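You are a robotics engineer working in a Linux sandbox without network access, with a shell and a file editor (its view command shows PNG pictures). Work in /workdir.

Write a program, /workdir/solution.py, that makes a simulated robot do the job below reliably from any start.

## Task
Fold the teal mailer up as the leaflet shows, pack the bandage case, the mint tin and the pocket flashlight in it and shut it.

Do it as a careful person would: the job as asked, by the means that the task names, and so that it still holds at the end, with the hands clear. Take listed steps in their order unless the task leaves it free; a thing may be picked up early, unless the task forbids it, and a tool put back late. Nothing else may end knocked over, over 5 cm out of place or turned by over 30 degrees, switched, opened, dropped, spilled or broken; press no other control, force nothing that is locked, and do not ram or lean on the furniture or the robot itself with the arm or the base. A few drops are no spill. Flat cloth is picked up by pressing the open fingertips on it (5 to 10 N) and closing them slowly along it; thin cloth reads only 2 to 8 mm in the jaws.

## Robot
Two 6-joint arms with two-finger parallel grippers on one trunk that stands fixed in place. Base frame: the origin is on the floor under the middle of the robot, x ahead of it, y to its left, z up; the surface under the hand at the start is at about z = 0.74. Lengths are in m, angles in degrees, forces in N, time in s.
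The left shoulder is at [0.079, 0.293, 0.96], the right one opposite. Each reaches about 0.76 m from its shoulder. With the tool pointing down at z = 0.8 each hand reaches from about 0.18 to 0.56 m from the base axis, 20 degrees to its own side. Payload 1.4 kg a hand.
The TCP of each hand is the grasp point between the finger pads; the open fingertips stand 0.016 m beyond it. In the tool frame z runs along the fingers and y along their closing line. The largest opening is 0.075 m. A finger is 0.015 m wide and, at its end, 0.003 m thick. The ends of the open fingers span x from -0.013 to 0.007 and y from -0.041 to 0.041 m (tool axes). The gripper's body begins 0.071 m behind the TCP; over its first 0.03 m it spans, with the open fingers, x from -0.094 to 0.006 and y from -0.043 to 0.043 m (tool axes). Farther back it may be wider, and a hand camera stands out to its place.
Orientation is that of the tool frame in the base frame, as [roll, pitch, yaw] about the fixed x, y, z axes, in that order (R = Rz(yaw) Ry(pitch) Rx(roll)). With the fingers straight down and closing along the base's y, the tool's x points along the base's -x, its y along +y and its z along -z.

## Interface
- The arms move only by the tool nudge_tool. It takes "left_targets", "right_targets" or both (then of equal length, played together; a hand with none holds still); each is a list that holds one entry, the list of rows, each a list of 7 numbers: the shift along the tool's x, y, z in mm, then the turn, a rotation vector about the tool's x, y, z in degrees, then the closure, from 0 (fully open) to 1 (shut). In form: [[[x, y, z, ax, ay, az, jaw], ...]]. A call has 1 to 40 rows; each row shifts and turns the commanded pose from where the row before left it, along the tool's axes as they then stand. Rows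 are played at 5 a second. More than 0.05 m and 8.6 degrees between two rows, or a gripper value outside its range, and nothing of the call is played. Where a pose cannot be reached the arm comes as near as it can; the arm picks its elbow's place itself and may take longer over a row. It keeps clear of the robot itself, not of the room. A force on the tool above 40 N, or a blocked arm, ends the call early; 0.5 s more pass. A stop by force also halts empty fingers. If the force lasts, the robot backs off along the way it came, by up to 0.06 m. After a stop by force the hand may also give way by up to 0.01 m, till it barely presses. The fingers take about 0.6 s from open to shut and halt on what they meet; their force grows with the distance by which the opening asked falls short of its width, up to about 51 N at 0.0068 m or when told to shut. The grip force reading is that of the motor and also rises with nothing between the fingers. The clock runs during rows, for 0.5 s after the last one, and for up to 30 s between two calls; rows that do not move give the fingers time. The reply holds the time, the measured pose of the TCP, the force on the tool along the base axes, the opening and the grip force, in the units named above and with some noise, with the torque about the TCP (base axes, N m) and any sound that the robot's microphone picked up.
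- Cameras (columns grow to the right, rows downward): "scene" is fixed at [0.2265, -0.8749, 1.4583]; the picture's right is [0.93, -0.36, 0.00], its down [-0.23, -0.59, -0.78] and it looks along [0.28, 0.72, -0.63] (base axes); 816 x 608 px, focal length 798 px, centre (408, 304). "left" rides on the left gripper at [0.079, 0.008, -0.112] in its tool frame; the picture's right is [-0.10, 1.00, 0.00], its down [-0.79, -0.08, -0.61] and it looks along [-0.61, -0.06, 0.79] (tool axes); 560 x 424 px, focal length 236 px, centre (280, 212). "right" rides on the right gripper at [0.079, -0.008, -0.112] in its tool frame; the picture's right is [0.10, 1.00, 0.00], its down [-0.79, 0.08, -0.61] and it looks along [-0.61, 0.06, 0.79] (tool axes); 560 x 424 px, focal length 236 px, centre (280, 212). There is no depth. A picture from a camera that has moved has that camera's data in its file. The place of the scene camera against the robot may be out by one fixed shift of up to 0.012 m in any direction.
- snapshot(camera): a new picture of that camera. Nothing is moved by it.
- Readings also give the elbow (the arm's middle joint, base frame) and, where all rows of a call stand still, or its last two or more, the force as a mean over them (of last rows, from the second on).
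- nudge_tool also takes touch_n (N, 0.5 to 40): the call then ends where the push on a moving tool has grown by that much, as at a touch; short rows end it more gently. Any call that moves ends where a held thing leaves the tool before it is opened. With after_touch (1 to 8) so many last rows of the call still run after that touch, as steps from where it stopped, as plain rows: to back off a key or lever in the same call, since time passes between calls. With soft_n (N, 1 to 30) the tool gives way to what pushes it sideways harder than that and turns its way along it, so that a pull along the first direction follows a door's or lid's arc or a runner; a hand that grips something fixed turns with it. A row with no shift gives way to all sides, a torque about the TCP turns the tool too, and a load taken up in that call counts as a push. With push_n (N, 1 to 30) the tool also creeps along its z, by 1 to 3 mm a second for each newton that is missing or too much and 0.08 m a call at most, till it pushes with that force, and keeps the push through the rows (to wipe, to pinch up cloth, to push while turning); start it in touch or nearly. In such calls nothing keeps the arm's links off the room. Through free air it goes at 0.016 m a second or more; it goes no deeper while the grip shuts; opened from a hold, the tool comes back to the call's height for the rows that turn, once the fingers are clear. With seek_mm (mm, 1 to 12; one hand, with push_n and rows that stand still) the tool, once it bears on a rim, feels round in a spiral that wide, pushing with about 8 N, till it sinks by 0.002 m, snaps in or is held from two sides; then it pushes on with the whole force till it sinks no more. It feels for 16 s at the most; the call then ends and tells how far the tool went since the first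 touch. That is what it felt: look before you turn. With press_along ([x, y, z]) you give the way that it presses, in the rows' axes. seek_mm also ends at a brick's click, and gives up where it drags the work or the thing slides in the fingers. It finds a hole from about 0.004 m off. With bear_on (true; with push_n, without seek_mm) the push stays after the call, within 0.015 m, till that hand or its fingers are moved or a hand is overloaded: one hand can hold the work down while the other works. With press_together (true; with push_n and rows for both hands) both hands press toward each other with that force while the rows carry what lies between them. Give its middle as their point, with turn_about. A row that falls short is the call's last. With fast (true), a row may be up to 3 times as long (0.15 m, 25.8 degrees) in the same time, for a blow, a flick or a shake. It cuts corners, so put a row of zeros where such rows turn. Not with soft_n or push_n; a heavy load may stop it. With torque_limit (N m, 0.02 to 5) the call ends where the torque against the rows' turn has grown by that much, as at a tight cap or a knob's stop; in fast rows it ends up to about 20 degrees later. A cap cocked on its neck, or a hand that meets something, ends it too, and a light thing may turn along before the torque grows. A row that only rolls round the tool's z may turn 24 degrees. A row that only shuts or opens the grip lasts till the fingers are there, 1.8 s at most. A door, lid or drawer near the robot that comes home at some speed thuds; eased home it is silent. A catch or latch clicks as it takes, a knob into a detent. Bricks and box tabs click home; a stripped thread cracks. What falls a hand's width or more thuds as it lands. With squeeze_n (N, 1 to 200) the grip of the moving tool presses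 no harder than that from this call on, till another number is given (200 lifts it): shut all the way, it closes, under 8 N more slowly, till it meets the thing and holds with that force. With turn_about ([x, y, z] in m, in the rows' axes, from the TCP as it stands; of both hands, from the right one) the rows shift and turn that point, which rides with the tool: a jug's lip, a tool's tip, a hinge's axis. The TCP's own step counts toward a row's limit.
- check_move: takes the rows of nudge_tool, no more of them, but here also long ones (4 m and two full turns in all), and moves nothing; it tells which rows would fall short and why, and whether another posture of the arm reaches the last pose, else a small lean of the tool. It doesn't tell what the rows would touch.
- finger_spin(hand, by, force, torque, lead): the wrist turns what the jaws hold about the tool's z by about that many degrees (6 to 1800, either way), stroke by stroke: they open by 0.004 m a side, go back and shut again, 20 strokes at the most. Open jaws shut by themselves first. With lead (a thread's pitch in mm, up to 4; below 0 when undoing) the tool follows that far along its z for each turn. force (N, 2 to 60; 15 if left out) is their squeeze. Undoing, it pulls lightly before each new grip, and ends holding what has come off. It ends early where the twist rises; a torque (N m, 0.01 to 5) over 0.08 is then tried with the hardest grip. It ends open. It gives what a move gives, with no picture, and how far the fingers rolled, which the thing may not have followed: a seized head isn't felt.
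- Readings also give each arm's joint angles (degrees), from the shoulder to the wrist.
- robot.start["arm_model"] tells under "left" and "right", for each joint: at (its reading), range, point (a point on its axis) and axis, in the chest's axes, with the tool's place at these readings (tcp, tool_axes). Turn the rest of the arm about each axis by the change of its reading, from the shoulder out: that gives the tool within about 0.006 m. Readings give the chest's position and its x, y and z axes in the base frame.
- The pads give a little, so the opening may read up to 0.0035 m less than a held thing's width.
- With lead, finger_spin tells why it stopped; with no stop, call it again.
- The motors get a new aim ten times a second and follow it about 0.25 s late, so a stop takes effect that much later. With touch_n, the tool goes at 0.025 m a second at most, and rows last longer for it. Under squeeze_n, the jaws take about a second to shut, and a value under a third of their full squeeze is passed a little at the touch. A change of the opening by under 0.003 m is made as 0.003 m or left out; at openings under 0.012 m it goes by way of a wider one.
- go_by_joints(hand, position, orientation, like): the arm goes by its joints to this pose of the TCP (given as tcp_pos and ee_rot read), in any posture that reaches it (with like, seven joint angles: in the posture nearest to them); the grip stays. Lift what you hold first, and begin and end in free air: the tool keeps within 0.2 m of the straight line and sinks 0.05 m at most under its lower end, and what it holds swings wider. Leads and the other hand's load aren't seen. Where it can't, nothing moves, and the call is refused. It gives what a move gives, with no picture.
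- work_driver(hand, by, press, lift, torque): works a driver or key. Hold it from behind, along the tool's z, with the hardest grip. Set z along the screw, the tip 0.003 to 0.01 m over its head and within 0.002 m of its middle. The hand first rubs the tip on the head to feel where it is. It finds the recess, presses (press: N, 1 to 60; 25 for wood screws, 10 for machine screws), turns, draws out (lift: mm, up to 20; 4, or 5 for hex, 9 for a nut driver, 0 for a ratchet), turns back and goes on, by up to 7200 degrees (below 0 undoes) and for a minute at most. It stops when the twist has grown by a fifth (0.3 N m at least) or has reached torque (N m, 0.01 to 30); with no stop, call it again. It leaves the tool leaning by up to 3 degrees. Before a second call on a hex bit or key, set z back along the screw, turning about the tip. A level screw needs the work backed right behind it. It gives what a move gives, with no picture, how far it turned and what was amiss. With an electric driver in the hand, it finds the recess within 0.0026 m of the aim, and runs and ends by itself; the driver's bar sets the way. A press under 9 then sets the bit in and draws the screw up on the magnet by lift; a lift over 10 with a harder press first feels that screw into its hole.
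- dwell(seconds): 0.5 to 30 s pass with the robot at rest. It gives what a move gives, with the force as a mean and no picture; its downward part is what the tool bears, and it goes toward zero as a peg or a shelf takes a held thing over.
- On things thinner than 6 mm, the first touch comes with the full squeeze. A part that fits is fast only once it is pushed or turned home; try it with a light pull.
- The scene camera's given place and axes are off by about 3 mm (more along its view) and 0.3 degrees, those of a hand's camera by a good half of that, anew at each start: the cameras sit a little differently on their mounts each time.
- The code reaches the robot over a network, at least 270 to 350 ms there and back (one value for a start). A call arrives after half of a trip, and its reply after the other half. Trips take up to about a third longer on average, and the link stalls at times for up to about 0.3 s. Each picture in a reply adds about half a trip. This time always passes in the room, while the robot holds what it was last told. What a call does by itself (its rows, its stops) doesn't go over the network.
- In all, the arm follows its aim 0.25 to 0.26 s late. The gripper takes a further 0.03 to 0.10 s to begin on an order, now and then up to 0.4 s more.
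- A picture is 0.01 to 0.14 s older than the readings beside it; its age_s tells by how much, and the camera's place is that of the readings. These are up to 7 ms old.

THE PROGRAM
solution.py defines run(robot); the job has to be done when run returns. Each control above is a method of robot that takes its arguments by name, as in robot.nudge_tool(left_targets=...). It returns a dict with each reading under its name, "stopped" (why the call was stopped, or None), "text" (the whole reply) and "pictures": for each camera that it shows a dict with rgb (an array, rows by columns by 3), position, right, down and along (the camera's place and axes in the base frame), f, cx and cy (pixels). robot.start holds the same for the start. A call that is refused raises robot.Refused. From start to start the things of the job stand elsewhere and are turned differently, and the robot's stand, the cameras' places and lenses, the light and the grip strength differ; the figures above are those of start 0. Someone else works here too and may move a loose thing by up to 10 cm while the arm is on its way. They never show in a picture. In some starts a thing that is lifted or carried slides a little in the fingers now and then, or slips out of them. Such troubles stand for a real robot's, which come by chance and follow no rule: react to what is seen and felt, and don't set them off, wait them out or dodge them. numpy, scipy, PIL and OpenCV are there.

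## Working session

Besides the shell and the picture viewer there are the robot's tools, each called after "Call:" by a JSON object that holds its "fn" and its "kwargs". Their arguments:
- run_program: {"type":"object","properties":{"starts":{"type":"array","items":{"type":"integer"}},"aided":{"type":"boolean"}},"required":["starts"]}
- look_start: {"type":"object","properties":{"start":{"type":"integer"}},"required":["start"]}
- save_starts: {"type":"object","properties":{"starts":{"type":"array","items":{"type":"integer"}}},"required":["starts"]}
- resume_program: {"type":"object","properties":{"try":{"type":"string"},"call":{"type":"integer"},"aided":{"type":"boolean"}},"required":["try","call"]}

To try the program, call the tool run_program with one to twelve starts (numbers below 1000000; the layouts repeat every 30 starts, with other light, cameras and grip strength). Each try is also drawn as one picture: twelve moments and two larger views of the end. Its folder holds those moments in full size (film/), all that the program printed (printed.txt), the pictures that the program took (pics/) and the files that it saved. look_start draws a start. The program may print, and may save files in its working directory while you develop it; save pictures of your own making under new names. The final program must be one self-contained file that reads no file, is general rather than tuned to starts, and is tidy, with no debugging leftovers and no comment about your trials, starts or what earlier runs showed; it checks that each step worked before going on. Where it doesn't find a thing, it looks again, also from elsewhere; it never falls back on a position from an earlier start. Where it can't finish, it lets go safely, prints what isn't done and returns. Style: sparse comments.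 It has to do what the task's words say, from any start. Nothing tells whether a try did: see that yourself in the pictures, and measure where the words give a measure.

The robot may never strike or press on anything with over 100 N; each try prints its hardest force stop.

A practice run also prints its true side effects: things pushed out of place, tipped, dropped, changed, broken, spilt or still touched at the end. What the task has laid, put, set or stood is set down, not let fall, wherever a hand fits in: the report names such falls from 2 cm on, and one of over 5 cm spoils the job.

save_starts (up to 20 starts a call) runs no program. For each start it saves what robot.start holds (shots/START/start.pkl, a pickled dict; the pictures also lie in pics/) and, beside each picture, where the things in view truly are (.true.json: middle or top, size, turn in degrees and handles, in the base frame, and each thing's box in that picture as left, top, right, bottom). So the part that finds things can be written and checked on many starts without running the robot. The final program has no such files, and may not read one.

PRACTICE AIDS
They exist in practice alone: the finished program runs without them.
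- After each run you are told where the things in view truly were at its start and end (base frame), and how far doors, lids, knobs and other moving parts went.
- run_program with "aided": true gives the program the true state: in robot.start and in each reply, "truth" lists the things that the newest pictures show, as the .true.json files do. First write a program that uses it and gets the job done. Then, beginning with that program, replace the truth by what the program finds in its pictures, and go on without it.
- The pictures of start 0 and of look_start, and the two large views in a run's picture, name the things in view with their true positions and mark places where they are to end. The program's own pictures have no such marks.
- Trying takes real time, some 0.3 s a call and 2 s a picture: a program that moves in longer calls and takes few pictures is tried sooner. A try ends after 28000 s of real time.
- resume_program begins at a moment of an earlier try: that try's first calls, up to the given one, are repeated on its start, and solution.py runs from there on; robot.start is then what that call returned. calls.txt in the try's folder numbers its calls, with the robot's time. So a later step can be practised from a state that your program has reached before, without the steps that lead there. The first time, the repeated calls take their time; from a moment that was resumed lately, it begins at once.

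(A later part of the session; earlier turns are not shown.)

```bash
cd /workdir; cat src/e_items.py src/f_job.py src/dbg.py; cat dev/exp.py; cat tmp/rs tmp/lg tmp/build.py; cat solution.py
```

```text
SLOTS={'mint tin':-50,'bandage case':7,'pocket flashlight':57}
FINGER=np.array([(6,0,16),(-4,2.5,16),(-25,6,-8),(6,6,-8),(-50,13,-30),(6,13,-30),(-94,21,-52),(-44,24,-60),(6,24,-60)])
BODY=np.vstack([grid((-94,-44,6),(-43,0,43),(-95,-71)),grid((-80,-10),(-32,32),(-200,-140)),grid((40,76,100),(-18,18),(-133,-109))])
def hand_points(goal):
    finger=FINGER+V(0,(1-goal.jaw)*37.5,0);return np.vstack([BODY,finger,finger*V(1,-1,1)])@goal.R.T+goal.p
def nearest(A,B): return np.linalg.norm(A[:,None]-B,axis=-1).min(initial=999)
def level(a): return V(*ray(a),0)
def item_points(item,pose): return posed(border(rectangle(ITEMS[item][1]/2,ITEMS[item][2]/2,ITEM_HEIGHT),14)[0],pose)
class Grip:
    """A hold on an item: the fingers lean along it by tilt and across it by slant; turn is from its long side."""
    def __init__(s,turn,tilt,slant=0): s.turn,s.tilt,s.slant=turn,tilt,slant
    def at(s,pose,up=0,jaw=1,press=0,slant=None):
        ahead=level(pose[2]+s.turn);slant=s.slant if slant is None else slant
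        along=(ahead*sind(s.tilt)-UP*cosd(s.tilt))*cosd(slant)+np.cross(UP,ahead)*sind(slant)
        return aim(posed((0,0,up),pose)-6*ahead,along,ahead,jaw,F=-press*UP)
class Packer(Folder):
    """Finding, moving and packing the items."""
    def leaflet_gap(s,X):
        Q=(X-posed((0,0,0),s.leaflet))@Rz(s.leaflet[2]);x,y,z=np.moveaxis(Q,-1,0)
        d=np.stack([-x,x-424,z*cosd(60)-y*sind(60),y-160])
        return (np.linalg.norm(np.maximum(d,0),axis=0)+np.minimum(d.max(0),0)).min(-1)
    def room(s,h,goal,item=None):
        """The least of a goal's margins: to the joints' limits, the robot, the table, the leaflet, the box and the items."""
        P=hand_points(goal)
        card=card_points(s.angles());things=[posed(card[card[:,2]>8],s.box())]+[item_points(*other) for other in s.items.items() if other[0]!=item]
        return min(2*s.margin(h,goal)-4,np.minimum(np.maximum(P[:,0]-166,P[:,2]-872),P[:,0]-130).min(),P[:len(BODY),2].min()-TABLE-8,s.leaflet_gap(P)-20,nearest(P,np.vstack(things))-14)
    def hand_for(s,item): return 'left' if s.items[item][1]>s.box()[1] else 'right'
    def best_grip(s,h,item,packing):
        pose=s.items[item];turns=(0,180) if packing or ITEMS[item][1]>62 else (0,90,180,270)
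        grips=[Grip(turn,tilt,slant) for turn in turns for tilt in((26,) if packing else(-25,-10,10,26,42)) for slant in(0,-12,12)]
        def score(grip):
            room=min(s.room(h,grip.at(pose,up,0),item) for up in(0,105 if packing else 55))
            return min(room,20)-abs(grip.slant)/2-abs(grip.tilt-15)/10-grip.turn%180/30 if room>0 else -99
        score,grip=max(((score(grip),grip) for grip in grips),key=lambda pair:pair[0])
        return grip if score>-99 else None
    def spot_items(s,views,names):
        """Note where the views show the items; returns those that none shows well."""
        missing=[]
        for item in names:
            pose,score=find_item(views,item);s.log('  item',item,pose,float(score),s.item_error(item,pose))
            if score>.72: s.items[item]=pose
            else: missing.append(item)
        return missing
    def lookout(s,h,x=300,y=290,yaw=0): return Goal((x,-y*SIDE[h],TABLE+240),Rz(yaw*SIDE[h])@DOWN,1)
    def hunt(s,names):
        """Look for items from one place after another."""
        for place in((300,290,0),(330,380,25),(330,200,-35),(270,420,-20),(400,300,0),(300,130,0),(260,330,60)):
            if not names: return
            s.move({h:[s.goal(h).slack().but(UP*max(0,TABLE+200-s.goal(h).p[2])),s.lookout(h,*place)] for h in HANDS},step=45)
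            names=s.spot_items(s.look(*CAMERAS),names)
        if names: raise Trouble('cannot find the '+' or the '.join(names))
    def travel(s,h,goal,height,**options):
        now=s.goal(h).slack();top=TABLE+height
        s.move({h:[now.but(UP*max(0,top-now.tip()[2])),goal.but(UP*max(0,top-goal.tip()[2])),goal]},step=40,**options)
    def sight(s,h,item,hover):
        """Bring the hand over an item and look again until it lies where it is expected."""
        for _ in range(4):
            before=s.items[item];s.travel(h,hover(),120);views=s.look(h);pose,score=find_item(views,item);s.log('  sight',item,pose,float(score),s.item_error(item,pose))
            if score<.55: s.hunt([item]);continue
            pose[2]=before[2]+wrap(pose[2]-before[2],180);s.items[item]=pose
            if norm(pose-before)<22: return
        raise Trouble(f'cannot get a good look at the {item}')
    def pick(s,h,item,packing):
        def hover():
            s.grip=s.best_grip(h,item,packing)
            if s.grip is None: raise Trouble(f'no grip on the {item}')
            return s.grip.at(s.items[item],55,0)
        s.sight(h,item,hover);grip,pose=s.grip,s.items[item];width=ITEMS[item][1 if grip.turn%180 else 2];jaw=max(0,1-(width+26)/75)
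        s.move({h:[grip.at(pose,25,jaw)]});s.settle(h,2.5);s.move({h:[grip.at(pose,6,jaw),grip.at(pose,0,jaw,2)]},step=10,hold=1);s.log('  down',grip.__dict__,s.lag(h),s.force(h))
        if s.lag(h)[2]<-11: raise Trouble(f'a finger stands on the {item}')
        s.move({h:[grip.at(pose,0,1-width/75,1),grip.at(pose)]},hold=2,squeeze_n=22)
        s.move({h:[grip.at(pose,12),grip.at(pose,28)]},step=12);s.log('  picked',s.opening(h),s.lag(h),s.item_error(item,pose))
        if not 12<s.opening(h)<width+8: raise Trouble(f'missed the {item}')
        return grip
    def put(s,h,item,grip,pose,slant=None,floor=0):
        def P(up,jaw=1,press=0): return grip.at(pose,floor+up,jaw,press,slant)
        width=s.opening(h)
        if width<12: raise Trouble(f'lost the {item}')
        s.move({h:[P(24)]},step=20);s.settle(h,2,3);s.move({h:[P(8),P(0,press=3)]},step=8,hold=1);s.log('  put',s.lag(h),s.force(h),s.opening(h))
        if s.lag(h)[2]<-34: s.move({h:[P(105)]});raise Trouble(f'the {item} caught on something')
        jaw=1-(width+9)/75;s.move({h:[P(0,jaw,1),P(0,jaw),P(0,jaw),P(20,jaw)]},step=10);s.move({h:[P(110,jaw)]});s.items[item]=V(*pose)
    def pull(s,h,item):
        """Draw an item that is out of reach nearer with the fingertips."""
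        base=s.chain[h].points[0]
        def P(up,tilt,roll,back=0,F=(0,0,0)):
            ahead=level(heading(s.items[item][:2]-base[:2]));plate=ahead*cosd(tilt)+UP*sind(tilt)
            plate=plate*cosd(roll)+np.cross(UP,ahead)*sind(roll)
            return aim(posed((0,0,ITEM_HEIGHT+up),s.items[item])-ahead*(back+6),ahead*sind(tilt)-UP*cosd(tilt),plate,F=F)
        def stance():
            for option in grid(range(10,76,5),(0,-60,60,-90,90)):
                if min(s.room(h,P(up,*option),item) for up in(-4,30))>2: return option
            raise Trouble(f'cannot reach the {item}')
        s.sight(h,item,lambda:P(30,*stance(),back=25).but(jaw=0));option=stance();ahead=unit(V(*s.items[item][:2]-base[:2],0))
        back=np.clip(norm(s.items[item][:2]-base[:2])-430,-120,170);F=-5*UP-2.5*ahead*np.sign(back);s.log('  pull',option,back)
        s.move({h:[P(25,*option),P(12,*option)]});s.settle(h,2.5)
        s.move({h:[P(0,*option),P(0,*option,F=-5*UP),P(0,*option,5*np.sign(back),F),P(0,*option,back,F),P(0,*option,back),P(50,*option,back)]},step=12)
        s.items[item]=s.items[item]-V(*ahead[:2]*back,0)
    def free_spot(s,h,item,busy):
        spots=grid(np.arange(340,560,15),np.arange(150,545,15)*-SIDE[h],[TABLE]);out=spots-s.chain[h].points[0]
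        gaps=[np.linalg.norm(spots[:,None]-busy,axis=-1).min(1)-25-ITEMS[item][1]/2,s.leaflet_gap(spots[:,None])-110,490-np.hypot(*out[:,:2].T)]
        gaps+=[np.hypot(*(spots[:,:2]-pose[:2]).T)-100 for other,pose in s.items.items() if other!=item]
        i=(np.minimum(np.min(gaps,0),10)-np.hypot(*(spots[:,:2]-s.items[item][:2]).T)/25).argmax()
        return V(*spots[i,:2],heading(out[i]))
    def shift(s,item,busy):
        """Move an item to a free place where it is easy to pick up."""
        h=s.hand_for(item)
        if s.best_grip(h,item,False) is None: s.pull(h,item);s.sight(h,item,lambda:Grip(0,26).at((*s.items[item][:2],0),70,0));return
        grip=s.pick(h,item,False);spot=s.free_spot(h,item,busy)-V(0,0,grip.turn);s.log('  spot',spot)
        s.move({h:[grip.at(spot,30)]},step=25);s.put(h,item,grip,spot)
    def in_box(s,item): return (np.abs((s.items[item]-s.box())*V(1,1,0)@Rz(s.box()[2]))[:2]<(93,59)).all()
    def pack(s,item):
        h=s.hand_for(item);grip=s.pick(h,item,True);slant=9*np.sign(-SLOTS[item])*(abs(SLOTS[item])>30)
        def slot(x=SLOTS[item],y=2): return V(*posed((x,y,0),s.box())[:2],s.box()[2]+90-grip.turn)
        s.move({h:[grip.at(s.items[item],105),grip.at(slot(235*SIDE[h],-15),105,slant=0),grip.at(slot(y=-8),100,slant=slant)]},step=25)
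        s.glance(h);s.move({h:[grip.at(slot(),80,slant=slant)]});s.put(h,item,grip,slot(),slant,CARD)
FOOTPRINT=np.c_[np.vstack([edge[0][::3] for edge in EDGES.values()]),np.zeros(sum(len(edge[0][::3]) for edge in EDGES.values()))]
SIDE_WORK=np.array([(x*side,y,z) for side in(-1,1) for x,y,z in((245,92,0),(262,178,70),(205,178,70),(338,5,0),(355,100,70),(295,5,0),(205,92,0))])
FRONT_WORK=np.array([(35,-170,0),(35,-215,0)])
PRESS_POINTS=np.array([(140,0,0),(-140,0,0),(0,-100,0),(0,180,0),(*(125,95),0),(-125,95,0),(125,-95,0),(-125,-95,0),(120,195,0),(-120,195,0),(60,-100,0),(-60,-100,0)],float)
class Job(Packer):
    def survey(s):
        """Find the blank, the leaflet and the items."""
        s.items={};s.doubt('box',0,(420,0,0))
        for place in((300,290,0),(330,200,25),(300,380,-10)):
            s.move({h:[s.lookout(h,*place)] for h in HANDS},step=45);views=[s.view(name) for name in CAMERAS]
            if s.search(views,(260,320,180),(20,20,8)).max()<.5: continue
            s.refine(views,(30,20,12,8,5,3,3));s.show(views)
            s.leaflet,scores=seek(views,'print',leaflet_shape(),(720,-200,-90),(324,324,50),(12,12,5));s.log('leaflet',s.leaflet,scores*100)
            if scores.max()>.4: break
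        else: raise Trouble('cannot find the mailer and its leaflet')
        s.edge=table_edge(views);missing=s.spot_items(views,list(ITEMS));s.locate_leaflet();s.hunt(missing)
    def locate_leaflet(s):
        middle=posed((140,40,0),s.leaflet);h='left' if middle[1]>0 else 'right';tip=V(350,-150*SIDE[h],TABLE+230);ahead=level(heading(middle-tip))
        s.move({h:[aim(tip,ahead*.6-UP,ahead,0)]},step=45)
        fits=[seek([view],'print',leaflet_shape(),s.leaflet,(96,96,16),(8,8,4)) for view in s.look('scene',h)]
        s.leaflet=max(fits,key=lambda fit:fit[1][0])[0];s.log('leaflet',*[x for fit in fits for x in(fit[0],fit[1]*100)])
    def choose_poses(s):
        """Where the front wall is folded and where the rest: near the middle, but clear of the leaflet."""
        def best(poses,ideal,shape):
            return min(poses,key=lambda p:norm((p-ideal)*V(1,1,5))+8*max(0,26-s.leaflet_gap(posed(shape,p))))
        x=max(420,s.edge+153);s.front_pose=best(grid([x],range(0,151,10),range(-96,-73,2)),V(x,0,-90),FOOTPRINT)
        s.side_pose=best(grid(range(355,386,10),range(0,111,10),(-94,-90,-86)),V(385,0,-90),np.vstack([FOOTPRINT,SIDE_WORK]));s.log('poses',s.edge,s.front_pose,s.side_pose)
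    def route(s,start,target):
        """Poses from start to target, bowed so that the blank keeps off the leaflet and within reach."""
        shift=V(*(target-start)[:2],wrap(target[2]-start[2]));u=np.linspace(0,1,max(5,int(abs(shift[2])/7)))[:,None]
        def cost(route):
            gaps=np.array([s.leaflet_gap(posed(FOOTPRINT,pose)) for pose in route])
            return np.sum(np.maximum(0,24-gaps)**2+np.maximum(0,abs(route[:,0]-400)-60)**2/9)/len(route)
        routes=[(start+shift*u+V(*bow,0)*np.sin(np.pi*u),norm(bow)) for bow in grid(range(-120,61,20),range(-60,121,20))]
        return min(routes,key=lambda pair:cost(pair[0])+pair[1]/8)[0]
    def press_point(s,h,tip,F=(0,0,0)):
        out=tip-s.chain[h].points[0];tilt=np.interp(norm(out[:2]),(430,570),(0,.65))
        return aim(tip,level(heading(out))*tilt+V(0,.17*SIDE[h],-1),level(20*SIDE[h]),F=F)
    def stroke(s,route):
        """Both hands press on the blank and slide it along a part of a route."""
        points=PRESS_POINTS[(PRESS_POINTS[:,1]>-60)|(s.angle('front')<10)]
        tracks=np.array([posed(points+UP*CARD,pose) for pose in route]).swapaxes(0,1)
        def margin(pair):
            left,right=tracks[list(pair)];reach=max(np.hypot(*(t-s.chain[h].points[0])[:,:2].T).max() for h,t in zip(HANDS,(left,right)))
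            return min((left-right)[:,1].min()-170,min(left[:,0].min(),right[:,0].min())-s.edge-25,570-reach,40)+10*(pair==(1,0))
        pair=max(np.ndindex(len(points),len(points)),key=margin);s.log('  stroke',pair,margin(pair),route[0],route[-1]);tracks=dict(zip(HANDS,tracks[list(pair)]))
        before=s.box();s.move({h:[s.goal(h).but(UP*max(0,TABLE+110-s.goal(h).p[2])),s.press_point(h,t[0]+UP*90)] for h,t in tracks.items()},step=45);s.look(*HANDS)
        if norm(s.box()-before)>15: return
        s.move({h:[s.press_point(h,t[0]+UP*18),s.press_point(h,t[0]),s.press_point(h,t[0],-5*UP)] for h,t in tracks.items()},step=20)
        s.move({h:[s.press_point(h,tip,3.3*v/(norm(v)+.5)-5*UP) for tip,v in zip(t,np.gradient(t,axis=0))] for h,t in tracks.items()},step=15,turn=4)
        s.log('  slid',*[s.lag(h) for h in HANDS]);s.move({h:[s.press_point(h,t[-1]+UP*up) for up in(0,20,90)] for h,t in tracks.items()},step=20)
        s.doubt('box',(10,10,4),route[-1]);s.look(*CAMERAS)
    def off(s,target): return V(*(s.box()-target)[:2],wrap(s.box()[2]-target[2]))
    def drag(s,target,tolerance=(7,9,3)):
        for _ in range(9):
            if (abs(s.off(target))<tolerance).all(): return
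            route=s.route(s.box(),target);turn=abs(route[-1,2]-route[0,2])
            s.stroke(route[:int(np.ceil(len(route)/np.ceil(turn/45+.01)))])
        raise Trouble('cannot slide the blank into place')
    def busy(s):
        """Points of the table that the blank or the fingers will pass over."""
        poses=[*s.route(s.box(),s.front_pose),*s.route(s.front_pose,s.side_pose)]
        wings=[(side*155+70*cosd(a),61+70*sind(a),0) for side in(-1,1) for a in range(0,360,30)]
        places=[posed(FOOTPRINT[::2],pose) for pose in poses]+[posed(FRONT_WORK,s.front_pose),posed(np.vstack([SIDE_WORK[SIDE_WORK[:,2]==0],wings]),s.side_pose)]
        return np.vstack(places)
    def in_the_way(s,item,busy):
        return nearest(item_points(item,s.items[item])*V(1,1,0),busy*V(1,1,0))<20 or s.best_grip(s.hand_for(item),item,True) is None
    def withdraw(s):
        """Take the load off, let go and back away along the fingers."""
        s.held={}
        for h in HANDS:
            try:
                s.resync(h,s.goal(h).jaw);now=s.goal(h);free=now.but(jaw=max(0,1-(s.opening(h)+22)/75))
                s.move({h:[now,free,free,free]})
                if now.p[2]<TABLE+200: s.move({h:[free.but(50*unit(UP-now.R[:,2]))]},step=15)
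            except Trouble: continue
    def achieve(s,what,step,done,creases=(),tries=3):
        """Do a step, look at the result, and do it again until it shows."""
        for _ in range(tries):
            if done(): return
            s.check(what)
            try: step()
            except Trouble as trouble: s.log('TROUBLE',str(trouble)[:50],s.ang());s.withdraw()
            s.park();s.views=s.look(*CAMERAS,creases=creases)
        if not done(): raise Trouble(f'could not {what}')
    def clear_table(s):
        busy=s.busy()
        for item in sorted(ITEMS,key=lambda item:s.items[item][0]):
            def step():
                try: s.shift(item,busy)
                except Trouble: s.withdraw();s.hunt([item]);raise
            s.achieve(f'move the {item} aside',step,lambda:not s.in_the_way(item,busy),tries=5)
    def fold_at(s,pose,creases,step,least,watch=()):
        def placed_step(): s.drag(pose,(12,14,5) if pose is s.front_pose else (22,22,7));step()
        s.achieve(f'fold the {creases[0]}',placed_step,lambda:sum(map(s.angle,creases))>least,(*creases,*watch),4)
    def pack_item(s,item):
        def step():
            try: s.pack(item)
            except Trouble: s.withdraw();s.hunt([item]);raise
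        s.achieve(f'pack the {item}',step,lambda:s.in_box(item),tries=4)
    def steps(s):
        yield 'find the things',s.survey
        yield 'choose a place to work',s.choose_poses
        yield 'clear the place',s.clear_table
        yield 'place the blank',lambda:s.achieve('place the blank',lambda:s.drag(s.front_pose),lambda:(abs(s.off(s.front_pose))<(7,9,3)).all())
        yield 'fold the front wall',lambda:s.fold_at(s.front_pose,['front'],s.fold_front,72,[h+' front ear' for h in HANDS])
        yield 'shift the blank',lambda:s.achieve('shift the blank',lambda:s.drag(s.side_pose),lambda:(abs(s.off(s.side_pose))<(7,9,3)).all())
        for h in HANDS: yield f'fold the {h} front ear',lambda:s.fold_at(s.side_pose,[h+' front ear'],lambda:s.fold_front_ear(h),72)
        for h in HANDS: yield f'fold the {h} back ear',lambda:s.fold_at(s.side_pose,[h+' back ear'],lambda:s.fold_back_ear(h),72)
        for h in HANDS: yield f'curl the {h} side',lambda:s.fold_at(s.side_pose,[h+' top',h+' inner'],lambda:s.curl_side(h),15)
        yield 'close the sides',lambda:s.achieve('close the sides',s.close_sides,lambda:s.angle('left outer')>80,tries=1)
        for item in SLOTS: yield f'pack the {item}',lambda:s.pack_item(item)
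        for h in HANDS: yield f'fold the {h} wing',lambda:s.achieve(f'fold the {h} wing',lambda:s.fold_wing(h),lambda:s.angle(h+' wing')>75,(h+' wing',))
        def lid(): s.press_rim('left');s.crease_tuck('right');s.check('lid');s.shut_lid('right')
        yield 'shut the lid',lambda:s.achieve('shut the lid',lid,lambda:s.angle('lid')>80,('lid','tuck'),tries=1)
import pickle,inspect
class Debug:
    """mixin: logs, truth comparison, checkpoints"""
    T=None
    def __init__(s,robot,ck=None):
        s.calls=0;s.T={};s.fresh={};s.told={};s.said={};s.warned=-1;s.file=open('log.txt','a')
        if ck: s.__dict__.update(pickle.load(open(ck,'rb')));s.robot=robot;s.last=robot.start;s.truth(robot.start)
        else: s.truth(robot.start);super().__init__(robot)
    def truth(s,r):
        if r.get('truth') is not None: s.fresh={t['name'].replace('teal mailer ',''):t for t in r['truth']};s.T.update(s.fresh)
    def log(s,*a): print(*['('+','.join(f'{v:.0f}' for v in x.ravel())+')' if isinstance(x,np.ndarray) else float(f'{x:.3g}') if isinstance(x,float) else x for x in a],file=s.file,flush=True)
    def call(s,control,**kw):
        r=super().call(control,**kw);s.calls+=1;s.truth(r)
        if r.get('stopped'): s.log('STOP',s.calls,r['stopped'][11:75])
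        for k,v in r.items():
            if 'left_tcp_pos' in r and k not in('stopped','text','time_s','truth','pictures','arm_model','taken','stops so far') and not k.startswith(('left_','right_','chest','stopped')) and 'joints allow' not in k: s.log('EXTRA',s.calls,k[:60],str(v)[:160])
        return r
    def log_limit(s,h,q,g):
        c=s.chain[h]
        if (c.margin(q)<1 or q[2]<27) and s.warned!=s.calls: s.warned=s.calls;s.log('LIMIT',s.calls,h,q,g.tip())
    def ang(s):
        ab=lambda n:''.join(w[0] for w in n.split()).upper()
        m=s.T.get('teal mailer')
        if not m: return ''
        new={ab(n):t['now'] for n,t in sorted(s.fresh.items()) if 'now' in t and abs(t['now']-s.told.get(ab(n),0))>2.5};s.told.update(new)
        e=V(m['centre'][0]*1000,m['centre'][1]*1000,m['yaw'])-s.box();e[2]=wrap(e[2])
        return "| T{:+.0f},{:+.0f},{:+.0f}".format(*e)+(f" t{m['tilt']}" if m['tilt'] else '')+''.join(f" {k}={v:.0f}" for k,v in new.items())
    def show(s,views):
        tag=inspect.stack()[2].function;ims=[]
        for v in views:
            im=np.clip(v.image*130,0,255).astype(np.uint8)
            for u in outline(v,s.from_box(v,s.x),s.angles())[2]: cv2.circle(im,tuple(np.round(u*8).astype(int).tolist()),8,(255,0,0),-1,cv2.LINE_AA,3)
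            ims.append(cv2.resize(im,None,fx=424/v.h,fy=424/v.h))
        cv2.imwrite(f'v{s.calls:03d}_{tag}.png',np.hstack(ims)[...,::-1])
        ab=lambda n:''.join(w[0] for w in n.split()) if ' ' in n else n
        new={k:v for k,v in s.angles().items() if abs(v-s.said.get(k,0))>2.5};s.said.update(new)
        s.log('look',s.calls,tag,f'{s.stray(views)*100:.1f}%',s.box(),' '.join(f'{ab(k)}={v:.0f}' for k,v in new.items()),s.ang())
    def check(s,name):
        d={k:v for k,v in s.__dict__.items() if k not in('robot','file','last')}
        pickle.dump(d,open(f'ck_{s.calls:03d}.pkl','wb'));s.log('CK',s.calls,name,f"{s.last['time_s']:.0f}s")
    def item_error(s,item,pose):
        t=s.fresh.get(item)
        if t is None or pose is None: return ''
        e=V(t['centre'][0]*1000,t['centre'][1]*1000,t['yaw'])-pose;e[2]=wrap(e[2],180)
        return 'T{:+.0f},{:+.0f},{:+.0f} z{:.0f}'.format(*e,t['centre'][2]*1000-748)+(f" tilt{t['tilt']}" if t['tilt'] else '')
from sol import *
def st(s,h,t):
    g=lambda n:s.T.get(n,{}).get('now',-99);z=lambda n:s.T[n]['centre'][2]*1000-740
    s.log(t,s.tip_in_box(h),s.opening(h),float(s.last[h+'_gripper_force']),s.force(h),f"top {g(h+' wall top'):.0f} in {g(h+' inner wall'):.0f} fez {z(h+' front ear'):.0f} bez {z(h+' back ear'):.0f} FW {g('front wall'):.0f} BW {g('back wall'):.0f}",s.clicks)
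def tests(s):
    h='right'
    def P(z,gap,F=0): return s.at(h,(100,-36,z),lean(40),(0,1,0),1-gap/75,F=-F*UP,depth=-71)
    def go(gap,q,F): s.move({h:[P(78,gap,F)]},hold=4,squeeze_n=q);st(s,h,f'g{gap} q{q} F{F}')
    s.clicks=0
    s.move({h:[P(96,0)]},hold=3,squeeze_n=30);go(0,30,16);go(14,7,20);go(0,20,20);go(12,7,20);s.check('stall')
    s.leave_ear('left');go(12,7,20)
    def L(y,z,F=0): return s.at('left',(30,y,z),lean(15,15),turned(0),F=(0,F,0))
    s.move({'left':[L(-100,130),L(-100,58),L(-75,58),L(-68,58,5)]},hold=2);go(12,7,20)
    s.move({'left':[L(-66,58,8)]},hold=2);go(12,7,20);s.look('scene');go(0,20,20);go(12,7,22);go(16,7,24)
#!/bin/bash
# rs run call first [last]  -> solution.py that resumes; rs alone -> whole run
cd /workdir; python3 tmp/build.py
if [ -z "$1" ]; then a="Dev(robot).go(${2:+None,'$2'})"; else d=$(ls -d /workdir/runs/$1*|tail -1); a="Dev(robot,'$d/ck_$(printf %03d $2).pkl').go('$3'${4:+,'$4'})"; fi
printf "import sys; sys.path.insert(0,'/workdir/dev')\nfrom sol import *\ndef run(robot): $a\n" > solution.py
#!/bin/bash
d=$(ls -d /workdir/runs/${2:-}*|tail -1); cat $d/log.txt | cut -c1-260 | sed -E '/settle/d' | sed -E "$1"
import glob,sys
src=''.join(open(f).read() for f in sorted(glob.glob('/workdir/src/?_*.py')))
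open('/workdir/dev/sol.py','w').write(src+open('/workdir/src/dbg.py').read()+'''
class Dev(Debug,Job):
    def go(s,first=None,last=None):
        import traceback,time
        try:
            for name,step in s.steps():
                if first and first not in name: continue
                first=None;s.log('==',name,s.calls,f'cpu{time.process_time():.0f}');step()
                if last and last in name: break
            s.check('END');s.log(s.ang())
        except Trouble as e: s.check('GAVE UP');s.log(e,s.ang())
        except Exception: s.log(traceback.format_exc()[-900:])
''')
import sys; sys.path.insert(0,'/workdir/dev')
from exp import *
def run(robot): tests(Dev(robot,'/workdir/runs/073_start31/ck_269.pkl'))
```

```bash
cd /workdir; cat src/b_vis.py; ls runs | tail -20; ls /workdir/tmp | head -100
```

```text
ITEMS={'bandage case':(358,85,52),'mint tin':(136,60,42),'pocket flashlight':(47,76,28)}
ITEM_HEIGHT=16
def white_level(picture):
    pixels=np.asarray(picture['rgb'],float).reshape(-1,3);light=pixels.mean(1)
    plain=(light>70)&(np.ptp(pixels,axis=1)<.3*light)
    return np.median(pixels[plain],0) if plain.sum()>500 else np.full(3,135.)
class View:
    """A picture with its camera; R and p are the camera's best known pose."""
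    def __init__(s,name,picture,white):
        s.name=name;s.f=picture['f'];s.centre=V(picture['cx'],picture['cy'])-.5
        s.p=s.p0=np.array(picture['position'])*1000
        s.R=s.R0=Rotation.from_matrix(np.stack([picture['right'],picture['down'],picture['along']],1)).as_matrix()
        s.image=(np.asarray(picture['rgb'])/white).astype(np.float32);r,g,b=np.moveaxis(s.image,2,0)
        s.light=s.image.mean(2);s.chroma=(g+b)/2-r;s.h,s.w=s.light.shape
        s.teal=2*(np.minimum(g,b)-r-np.maximum(0,g-b-.05))/(g+b+.15)
        s.clear=np.clip((s.light-.4)/.25,0,1);s.maps={}
    def project(s,X,pose=None):
        R,p=pose or (s.R,s.p);Y=(X-p)@R
        return Y[...,:2]/np.maximum(Y[...,2:],1e-3)*s.f+s.centre,Y[...,2]
    def ground(s,pixel,height):
        d=s.R@V(*(pixel-s.centre)/s.f,1);return s.p+d*(TABLE+height-s.p[2])/min(d[2],-1e-3)
    def blobs(s,item):
        hue,saturation,value=np.moveaxis(cv2.cvtColor(cv2.GaussianBlur(s.image,(0,0),.6),cv2.COLOR_RGB2HSV),2,0)
        mask=np.uint8((abs(wrap(hue-ITEMS[item][0]))<16)&(saturation>.33)&(value>.25))
        mask=cv2.morphologyEx(mask,cv2.MORPH_CLOSE,np.ones((5,5),np.uint8))
        return [cv2.convexHull(c) for c in cv2.findContours(mask,cv2.RETR_EXTERNAL,cv2.CHAIN_APPROX_NONE)[0] if cv2.contourArea(c)>30]
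    def evidence(s,kind):
        """Per pixel: 1 where the kind's colour shows, -1 where it doesn't, 0 where the dark robot may hide it."""
        if kind not in s.maps:
            if kind in ITEMS:
                shows=np.zeros((s.h,s.w),np.float32)
                for hull in s.blobs(kind): cv2.fillConvexPoly(shows,hull,1)
            else: shows=np.clip((s.teal-{'card':.16,'print':.06}[kind])/.14,0,1)
            s.maps[kind]=np.pad(cv2.GaussianBlur(shows-(1-shows)*s.clear,(0,0),1.2),1)
        return s.maps[kind]
    def sample(s,kind,X):
        pixel=np.clip(s.project(X)[0]+1,0,(s.w+1,s.h+1)).astype(np.float32)
        return cv2.remap(s.evidence(kind),pixel,None,cv2.INTER_LINEAR)
def seek(views,kind,shape,centre,span,step,rounds=3,pull=0):
    """The pose on the table at which a shape's weighted points fit the views best, and the score per view."""
    points,weights=shape;best,span,step=V(*centre),V(*span),V(*step)
    for _ in range(rounds):
        xs,ys,yaws=(b+np.arange(-round(r/d),round(r/d)+1)*d for b,r,d in zip(best,span,step))
        shifts=grid(xs,ys,[0]);away=pull*np.hypot(*(shifts[:,:2]-centre[:2]).T);top=-np.inf
        for yaw in yaws:
            X=posed(points,(0,0,yaw))+shifts[:,None];scores=np.array([v.sample(kind,X)@weights for v in views])
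            total=scores.sum(0)-away-2*pull*abs(yaw-centre[2]);i=total.argmax()
            if total[i]>top: top,best,each=total[i],V(*shifts[i,:2],yaw),scores[:,i]
        span,step=step,step/3
    return best,each
def weighted(inside,outside=()):
    weights=[np.full(len(part),sign/len(part)) for part,sign in((inside,1),(outside,-1)) if len(part)]
    return np.vstack([inside,*outside]),np.concatenate(weights)/len(weights)
def item_shape(item):
    _,length,width=ITEMS[item]
    rims=[border(rectangle(length/2-d,width/2-d,z),8)[0] for d,z in((1.5,1),(1.5,ITEM_HEIGHT-1),(8,8))]
    return weighted(np.vstack(rims),border(rectangle(length/2+20,width/2+20,8),14)[0])
def find_item(views,item):
    """The item's pose and a score up to 1, from the view that shows it best."""
    found=None,0
    for view in views:
        for hull in sorted(view.blobs(item),key=cv2.contourArea)[-4:]:
            p=view.ground(hull[:,0].mean(0),10)
            if not(100<p[0]<900 and abs(p[1])<750): continue
            pose,score=seek([view],item,item_shape(item),(*p[:2],0),(30,30,90),(3,3,6),2)
            if score[0]>found[1]: found=pose,score[0]
    return found
def on_leaflet(u,v):
    """Points of the leaning leaflet; its frame starts at the left foot, X along the foot."""
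    P=grid(u,v);return np.c_[P[:,0],P[:,1]*cosd(60),P[:,1]*sind(60)]
def leaflet_shape():
    drawn=[on_leaflet((85,108,131),(33,48,63)),on_leaflet((260,285,310,335,363),(13,41,70)),on_leaflet((58,160,262),(130,150)),on_leaflet((60,160,262,365),(225,))]
    plain=[on_leaflet((15,40,180,205,240,383,408),(15,45,75)),on_leaflet((265,310,355),(88,)),on_leaflet((110,212,340,390),(120,160))]
    return weighted(np.vstack(drawn),np.vstack(plain))
def silhouette(view,pose,angles,scale):
    """Mask of the card as a camera at pose, in the box's frame, sees it, and each panel's seen face."""
    R,p=pose;mask=np.zeros((round(view.h*scale),round(view.w*scale)),np.uint8);faces={}
    for name,(Q,t) in frames(angles).items():
        z=CARD*((p-t)@Q[:,2]>CARD/2);corners=PANELS[name][3]
        Y=(np.c_[corners,np.full(len(corners),z)]@Q.T+t-p)@R;kept=[]
        for a,b in zip(Y,np.roll(Y,-1,0)):
            if a[2]>=15: kept.append(a)
            if (a[2]>=15)!=(b[2]>=15): kept.append(a+(b-a)*(15-a[2])/(b[2]-a[2]))
        if len(kept)>2:
            Y=np.array(kept);pixels=(Y[:,:2]/Y[:,2:]*view.f+view.centre+.5)*scale-.5
            cv2.fillPoly(mask,[np.round(pixels*8).astype(np.int32)],1,shift=3);faces[name]=Q,t,z
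    return mask,faces
def outline(view,pose,angles):
    """Along the card's silhouette: panel names, points of the flat blank, pixels and outward normals."""
    mask,faces=silhouette(view,pose,angles,2);parts=[(np.zeros(0,str),np.zeros((0,3)),np.zeros((0,2)),np.zeros((0,2)))]
    for name,(Q,t,z) in faces.items():
        points,tangents=EDGES[name];flat=np.c_[points,np.full(len(points),z)];X=flat@Q.T+t
        pixels,depth=view.project(X,pose);along=view.project(X+tangents@Q.T[:2],pose)[0]-pixels
        normals=along[:,::-1]*V(-1,1)/(np.hypot(*along.T)[:,None]+1e-9)*(1 if z else -1)
        keep=(depth>25)&(pixels>3).all(1)&(pixels<(view.w-4,view.h-4)).all(1)
        for gap in(1.5,3):
            at=np.round(np.clip((pixels+gap*normals)*2+.5,0,V(*mask.shape[::-1])-1)).astype(int);keep&=mask[at[:,1],at[:,0]]==0
        parts.append((np.full(keep.sum(),name),flat[keep],pixels[keep],normals[keep]))
    return [np.concatenate(column) for column in zip(*parts)]
def find_edges(view,pixels,normals,radius):
    """Offsets along the normals to the nearest step from card to background, and where there is one."""
    ds=.5 if radius<8 else 1;offsets=np.arange(-radius-3,radius+3.01,ds);k,j,n=int(3/ds),int(1/ds),len(offsets)
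    line=pixels[:,None]+offsets[None,:,None]*normals[:,None]
    teal,chroma,light=(map_coordinates(a,[line[...,1],line[...,0]],order=1,mode='nearest') for a in(view.teal,view.chroma,view.light))
    drop=chroma[:,k-j:n-k-j]-chroma[:,k+j:n-k+j];offsets=offsets[k:-k]
    edge=(teal[:,:-2*k]>.25)&(teal[:,2*k:]<.17)&(light[:,2*k:]>.65*light[:,:-2*k])&(drop>.06)
    edge[:,1:]&=drop[:,1:]>=drop[:,:-1];edge[:,:-1]&=drop[:,:-1]>=drop[:,1:];edge[:,[0,-1]]=False
    rows=np.arange(len(pixels));i=np.where(edge,abs(offsets),1e9).argmin(1);found=edge[rows,i];i=np.clip(i,1,len(offsets)-2)
    a,b,c=drop[rows,i-1],drop[rows,i],drop[rows,i+1]
    return offsets[i]+ds*np.clip(.5*(a-c)/np.minimum(a-2*b+c,-1e-6),-1,1),found
def table_edge(views,xs=np.arange(226,340,2.)):
    """The x of the table's near edge: the last straight step in colour across the views, if they show one."""
    X=grid(np.arange(-450,451,6.),xs,[TABLE])[:,[1,0,2]].reshape(-1,len(xs),3);steps=[]
    for view in views:
        pixels=view.project(X)[0].astype(np.float32)
        colour,teal=(cv2.remap(cv2.GaussianBlur(a,(0,0),1),pixels,None,cv2.INTER_LINEAR) for a in(view.image,view.teal))
        plain=(colour.mean(2)>.6)&(np.ptp(colour,axis=2)<.15);usable=plain[:,6:]&(abs(teal[:,:-6])<.3)&(colour[:,:-6].mean(2)>0)
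        change=np.abs(colour[:,6:]-colour[:,:-6]).max(2)+2*np.abs(np.diff(colour[:,6:]-colour[:,:-6],axis=2)).max(2)
        steps.append(np.where(usable,change>.09,np.nan))
    steps=np.concatenate(steps);share=np.nansum(steps,0)/(np.isfinite(steps).sum(0)+15)
    return xs[np.flatnonzero(share>.55).max(initial=0)]+2
056_start30
057_start30
058_start30
059_start30
060_start30
060_start31
061_start31
062_start31
063_start31
064_start31
065_start31
066_start31
067_start31
068_start31
069_start31
070_start31
071_start31
072_start31
073_start31
074_start31
a.png
build.py
cal1.pkl
cal1.py
cal2.py
exp.py
fake.py
geo.py
gv.py
gv2.py
job_hook.py
leaf.pkl
lg
log.txt
m0.png
m12.png
m18.png
m24.png
m6.png
mont.py
off.py
reach.py
rec.py
rect.py
rs
sheet.py
stiff.py
stiff2.py
sweep.pkl
t1.py
t2.py
t3.py
t4.py
t5.py
t6.py
top.py
```

```bash
cd /workdir; tmp/lg '' 068 | head -40; grep -n "def front" -A22 dev/job.py | cut -c1-250 | head -60
```

```text
== fold the front wall 83 cpu0
CK 83 fold the front 117s
look 86 glance 0.0% (421,70,-94)  | T-13,+1,+1
  pry 61.5 (-1,-1,4) | T-13,+1,+1 FW=5
  pried 36 59.3 (0,0,3) | T-13,+1,+1 FW=35
STOP 94 row 2 (left hand): the held thing left the tool; the commanded p
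TROUBLE stopped in row 2 (left hand): the held thing left  | T-14,+2,+1 FW=10
LIMIT 95 left (36,60,60,89,74,-58) (341,76,789)
LIMIT 98 left (36,53,63,91,74,-57) (344,76,829)
  scan front 0.439 10 0.74316406
look 102 achieve 0.0% (421,71,-94) front=7 | T-14,+1,+1
CK 102 fold the front 150s
CK 102 pried 150s
look 106 glance 0.5% (421,70,-94)  | T-14,+2,+1
  under (52,67) (-1,-5,-1) | T-14,+2,+1 FW=67
  flat (46,149) | T-14,+2,+1 FW=151 LFE=-40 RFE=-40
look 115 achieve 0.0% (421,71,-93) front=82 lfe=-30 rfe=-31 | T-14,+1,+0 FW=82 LFE=-31 RFE=-31
== shift the blank 115 cpu3
CK 115 shift the blank 182s
  stroke (1, 0) 50 (421,71,-93) (345,30,-90)
look 118 stroke 0.1% (421,71,-93)  | T-14,+1,+0
  slid (-9,4,1) (8,8,2)
look 124 stroke 0.2% (359,37,-92)  | T-14,+1,+0
  stroke (1, 0) 50 (359,37,-92) (345,30,-90)
look 127 stroke 0.1% (359,37,-92)  | T-14,+1,+0
  slid (-10,6,1) (-1,6,1)
look 133 stroke 0.1% (352,29,-91)  | T-14,+1,+0
look 137 achieve 0.0% (351,29,-91)  | T-13,+1,+0
== fold the left front ear 137 cpu5
CK 137 fold the left front ear 209s
look 141 glance 0.0% (352,29,-91)  | T-14,+1,+0
  pinched 2.1 | T-14,+1,+0 LFE=10
  swept 2.5 | T-10,+1,-4 FW=78 LFE=162 RFE=-24
look 149 achieve 0.0% (354,28,-94) front=79 lfe=89 | T-14,+2,+0 LFE=88
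== fold the right front ear 149 cpu6
CK 149 fold the right front ear 237s
LIMIT 150 right (44,-8,135,48,97,118) (246,-102,868)
look 153 glance 0.0% (354,29,-94)  | T-14,+1,+0
LIMIT 153 right (42,0,141,33,95,118) (248,-96,821)
  pinched 2.1 | T-15,+1,-1 RFE=16
78:    def front(s):
79-        s.move({'left':s.hold('left',0,37,20,plate=55,inward=36,fwd=-12)})
80-        k=('right',(35,-61.5),(0,-1),70.5,90,(-.3,0,0),3.5)
81-        s.lift(*k,name='front');s.sweep(*k,top=180,swing=25);s.doubt('front',5,84);s.doubt('fearR',8,-36);s.doubt('fearL',8,-36)
82-        s.move({'left':s.release('left')})
83-    def back_ear(s,h):
84-        g=OTHER[h];n='bear'+h[0].upper()
85-        s.move({g:s.hold(g,45,35,15)})
86-        k=(h,(99.8,92),(1,0),58.2,0,(0,.15,0))
87-        s.lift(*k,name=n);s.sweep(*k);s.doubt(n,5,92)
88-        s.move({g:s.release(g)})
89:    def front_ear(s,h):
90-        g=OTHER[h];n='fear'+h[0].upper()
91-        s.move({g:s.hold(g,45,10,12,plate=20,inward=28)})
92-        def P(b,v=50,jaw=1):
93-            a=s.x[IX['front']];up,inn=V(0,-cosd(a),sind(a)),V(0,sind(a),cosd(a));e=V(1,0,0)*cosd(b)+inn*sind(b)
94-            return s.at(h,V(99.8,-61.5,T/2)+up*v+e*37,-up,e if b>10 else V(1,0,0)*cosd(10)+inn*sind(10),jaw)
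95-        b=s.x[IX[n]];s.move({h:[P(b,130,.3),P(b,90,.3)]},step=45);s.look('scene',h,tag=n);b=s.x[IX[n]]
96-        s.move({h:[P(b,85,.3),P(b,52,.3),P(b/2,50,.6),P(8,50,.7),P(8)]},hold=2);s.log('  pinched',s.tipat(h),s.opening(h),s.last[h+'_gripper_force'],s.ang())
97-        s.move({h:[P(b) for b in range(8,177,8)]},turn=8.2,hold=1);s.log('  swept',s.tipat(h),s.opening(h),s.ang())
98-        s.move({h:[P(b) for b in range(160,87,-8)]+[P(88,jaw=.7),P(88,110,.7)]},turn=8.2);s.doubt(n,5,90);s.doubt('front',3);s.log('  free',s.ang())
99-        s.move({g:s.release(g)})
100-    def eargrip(s,h,B,lag,ear,jaw=1,out=0,F=(0,0,0)):
101-        """the fingers on both faces of a back ear, with the wall at B and the tool's tilt lag degrees behind it"""
102-        v,n=V(0,cosd(B),sind(B)),V(0,-sind(B),cosd(B));u=V(1,0,0)*cosd(ear)+n*sind(ear);d=u*cosd(lag)+v*sind(lag)
103-        return s.at(h,V(99.8,61.5,T/2)+v*np.interp(lag,(0,50),(34,37))+u*np.interp(lag,(0,50),(27,35))+d*out,-d,v,jaw,F=F)
104-    def take_ear(s,h,lag):
105-        n='bear'+h[0].upper()
106-        def E(jaw,out=0): return s.eargrip(h,s.x[IX['back']],lag,s.x[IX[n]],jaw,out)
107-        g=s.eargrip(h,s.x[IX['back']],lag-6,s.x[IX[n]],.42,65)
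108-        s.move({h:[g.but(V(-20,0,50)),g]},step=40);s.look('scene',h,tag=n)
109-        s.move({h:[E(.42,35),E(.42)]});s.settle(h)
110-        s.move({h:[E(1)]},hold=3,squeeze_n=200);s.log('  pinch',s.true(h)[0]-s.arm[h].goal.p,s.opening(h),s.last[h+'_gripper_force'],s.ang())
111-        return s.x[IX[n]]
```

```bash
cd /workdir; grep -H "flat\|swept" runs/0[2-4]*/log.txt | grep -i "FW=1[3-9]\|front" | cut -c1-230 | head -20; grep -n "def sweep" -A16 dev/job.py | cut -c1-260
```

```text
runs/027_start30/log.txt:   flat r,a [41.8, 136.7] | T[0.412, -0.006, 0.741] y-92.0 t0 FW=135 LFE=-2 RFE=-2
runs/042_start30/log.txt:   flat r,a [45.2, 151.4] | T[0.412, -0.006, 0.741] y-92.0 t0 FW=149 LFE=-33 RFE=-33
70:    def sweep(s,h,hinge,out,L,plate,skew=(0,0,0),stiff=1.2,top=180,swing=0):
71-        P,where=s.flap(h,hinge,out,plate,skew);r=L-19
72-        def E(u): return P((L-14)*(1-u),6+(r-6)*u,V(.1*u-1.6,(1-u)*.7*(u>0))*stiff,.45,.45)
73-        def A(a,f=1): return P(*(ray(a)*r+V(0,(a-90)/90*2*T)),ray(a+90)*f*stiff*(1.1+a/250),.45-.3*(a-90)/90,.45,swing*min(1,(a-90)/45))
74-        s.move({h:[P(L+10,L*.6,t=.45,jaw=.45),P(L+8,6,t=.45,jaw=.45)]})
75-        steps=np.linspace(90,top,6)[1:]
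76-        s.work(h,[E(u) for u in (0,.25,.5,.75,1)]+[A(a) for a in steps]+[A(180,1+2.2/stiff)]*(top==180),step=15,hold=2);where('flat')
77-        s.work(h,[A(a,(a-90)/120) for a in steps[-2::-1]]+[P(*ray(top*.5)*r,t=.45,jaw=.45),P(r*cosd(top*.5)+20,L+25,t=.45,jaw=.45)],step=25);s.doubt('box',(3,3,1.5));where('free')
78-    def front(s):
79-        s.move({'left':s.hold('left',0,37,20,plate=55,inward=36,fwd=-12)})
80-        k=('right',(35,-61.5),(0,-1),70.5,90,(-.3,0,0),3.5)
81-        s.lift(*k,name='front');s.sweep(*k,top=180,swing=25);s.doubt('front',5,84);s.doubt('fearR',8,-36);s.doubt('fearL',8,-36)
82-        s.move({'left':s.release('left')})
83-    def back_ear(s,h):
84-        g=OTHER[h];n='bear'+h[0].upper()
85-        s.move({g:s.hold(g,45,35,15)})
86-        k=(h,(99.8,92),(1,0),58.2,0,(0,.15,0))
```

```bash
cd /workdir; grep -H "FW=1[5-9]" runs/0*/log.txt | cut -c1-230 | head -20; grep -H "FE=-[4-9]" runs/0*/log.txt | cut -c1-200 | head; for r in 043 044 045 046; do ls -d runs/$r*; done; head -20 runs/043*/log.txt | cut -c1-220
```

```text
runs/026_start30/log.txt:   front r,z [-49.4, 17.5] | T[0.411, -0.006, 0.741] y-92.0 t0 FW=160 LFE=-70 RFE=-70
runs/068_start31/log.txt:  flat (46,149) | T-14,+2,+1 FW=151 LFE=-40 RFE=-40
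runs/026_start30/log.txt:   front r,z [-49.4, 17.5] | T[0.411, -0.006, 0.741] y-92.0 t0 FW=160 LFE=-70 RFE=-70
runs/068_start31/log.txt:  flat (46,149) | T-14,+2,+1 FW=151 LFE=-40 RFE=-40
runs/043_start30
runs/044_start30
runs/045_start30
runs/046_start30
look close [(212, 332), (95, 122)] med 0.36 box [423.4, -11.1, -92.9] front=81 back=93 fearR=90 bearR=92 topR=16 innerR=12 fearL=90 bearL=76 topL=10 innerL=27
  behind [256.7, -10.9, 27.4] | T[0.413, -0.009, 0.741] y-93.0 t0 BW=92 FW=79 LBE=77 LFE=89 LIW=32 LWT=6 RIW=6 RWT=22
  in [193.0, -9.4, 31.2] [-2.9, -1.4, 4.7] 8.4 | T[0.413, -0.009, 0.742] y-93.0 t0 LBE=77 LFE=89 LIW=32 LWT=6 RBE=90 RFE=89 RIW=15 ROW=7 RWT=41
  in [160.7, -12.0, 79.5] [-3.8, -4.0, 3.6] 36.5 | T[0.412, -0.008, 0.742] y-94.0 t0 LBE=78 LFE=89 LIW=32 LWT=6 RBE=90 RFE=89 RIW=13 ROW=40 RWT=37
  in [136.4, -2.3, 83.3] [26.6, 5.7, -14.4] 57.2 | T[0.421, 0.01, 0.741] y-93.0 t0 LBE=81 LFE=89 LIW=32 LWT=6 RBE=90 RFE=89 RIW=11 ROW=42 RWT=39
  in [123.4, 4.4, 82.2] [33.6, 12.4, -14.9] 57.2 | T[0.427, 0.021, 0.741] y-92.0 t0 LBE=82 LFE=89 LIW=32 LWT=6 RBE=90 RFE=89 RIW=10 ROW=41 RWT=43
  in [76.8, -6.0, 84.9] [6.4, 2.0, -7.5] 47.3 | T[0.422, 0.017, 0.741] y-95.0 t0 LBE=84 LFE=89 LWT=6 RBE=90 RFE=89 RIW=17 RLW=-2 ROW=67 RWT=68
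  in [63.8, -7.0, 83.6] [2.6, 1.0, 3.3] 50.2 | T[0.421, 0.016, 0.741] y-95.0 t0 LBE=84 LFE=89 LWT=6 RBE=90 RFE=89 RIW=17 RLW=-3 ROW=73 RWT=74
  in [53.6, -5.2, 79.7] [-4.0, 2.8, 11.7] 50.2 | T[0.421, 0.015, 0.741] y-95.0 t0 LBE=85 LFE=89 LWT=6 RBE=90 RFE=91 RIW=20 RLW=-2 ROW=77 RWT=78
  in [45.0, -0.1, 77.5] [-13.5, 7.9, 24.4] 47.0 | T[0.421, 0.015, 0.741] y-95.0 t0 LBE=85 LFE=89 LWT=6 RBE=90 RFE=94 RIW=34 RLW=-2 ROW=79 RWT=68
  in [43.1, 0.6, 74.2] [-21.2, 8.6, 31.6] 41.3 | T[0.421, 0.015, 0.741] y-95.0 t0 LBE=85 LFE=89 LWT=6 RBE=90 RFE=96 RIW=56 RLW=-1 ROW=81 RWT=52
  in [48.5, 1.2, 70.9] [-24.9, 9.2, 36.2] 35.1 | T[0.421, 0.015, 0.741] y-95.0 t0 LBE=85 LFE=89 LWT=6 RBE=90 RFE=94 RIW=83 RLW=3 ROW=83 RWT=31
  in [52.9, 2.0, 68.4] [-31.3, 10.0, 39.1] 27.8 | T[0.421, 0.015, 0.741] y-95.0 t0 LBE=85 LFE=89 LWT=6 RBE=90 RFE=90 RIW=132 RLW=2 ROW=86 RWT=-16
  pinch [66.3, 3.0, 65.5] 26.7 29.6 | T[0.421, 0.015, 0.741] y-95.0 t0 LBE=85 LFE=89 LWT=6 RBE=90 RFE=89 RIW=128 RLW=3 ROW=86 RWT=-6 None
  free | T[0.411, 0.006, 0.741] y-99.0 t0 LBE=85 LFE=89 LIW=32 LWT=6 RFE=87 RIW=77 RLW=1 ROW=49 RWT=12
look end [(62, 323), (42, 133), (43, 212)] med 1.0 box [423.3, -11.4, -93.0] front=82 back=93 fearR=90 bearR=92 outerR=90 topR=90 innerR=90 fearL=90 bearL=76 topL=10 innerL=28
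| T[0.411, 0.006, 0.741] y-99.0 t0 LBE=85 LFE=89 LIW=32 LWT=6 RFE=87 RIW=77 RLW=1 ROW=49 RWT=12
CHECKPOINT closed 141
```

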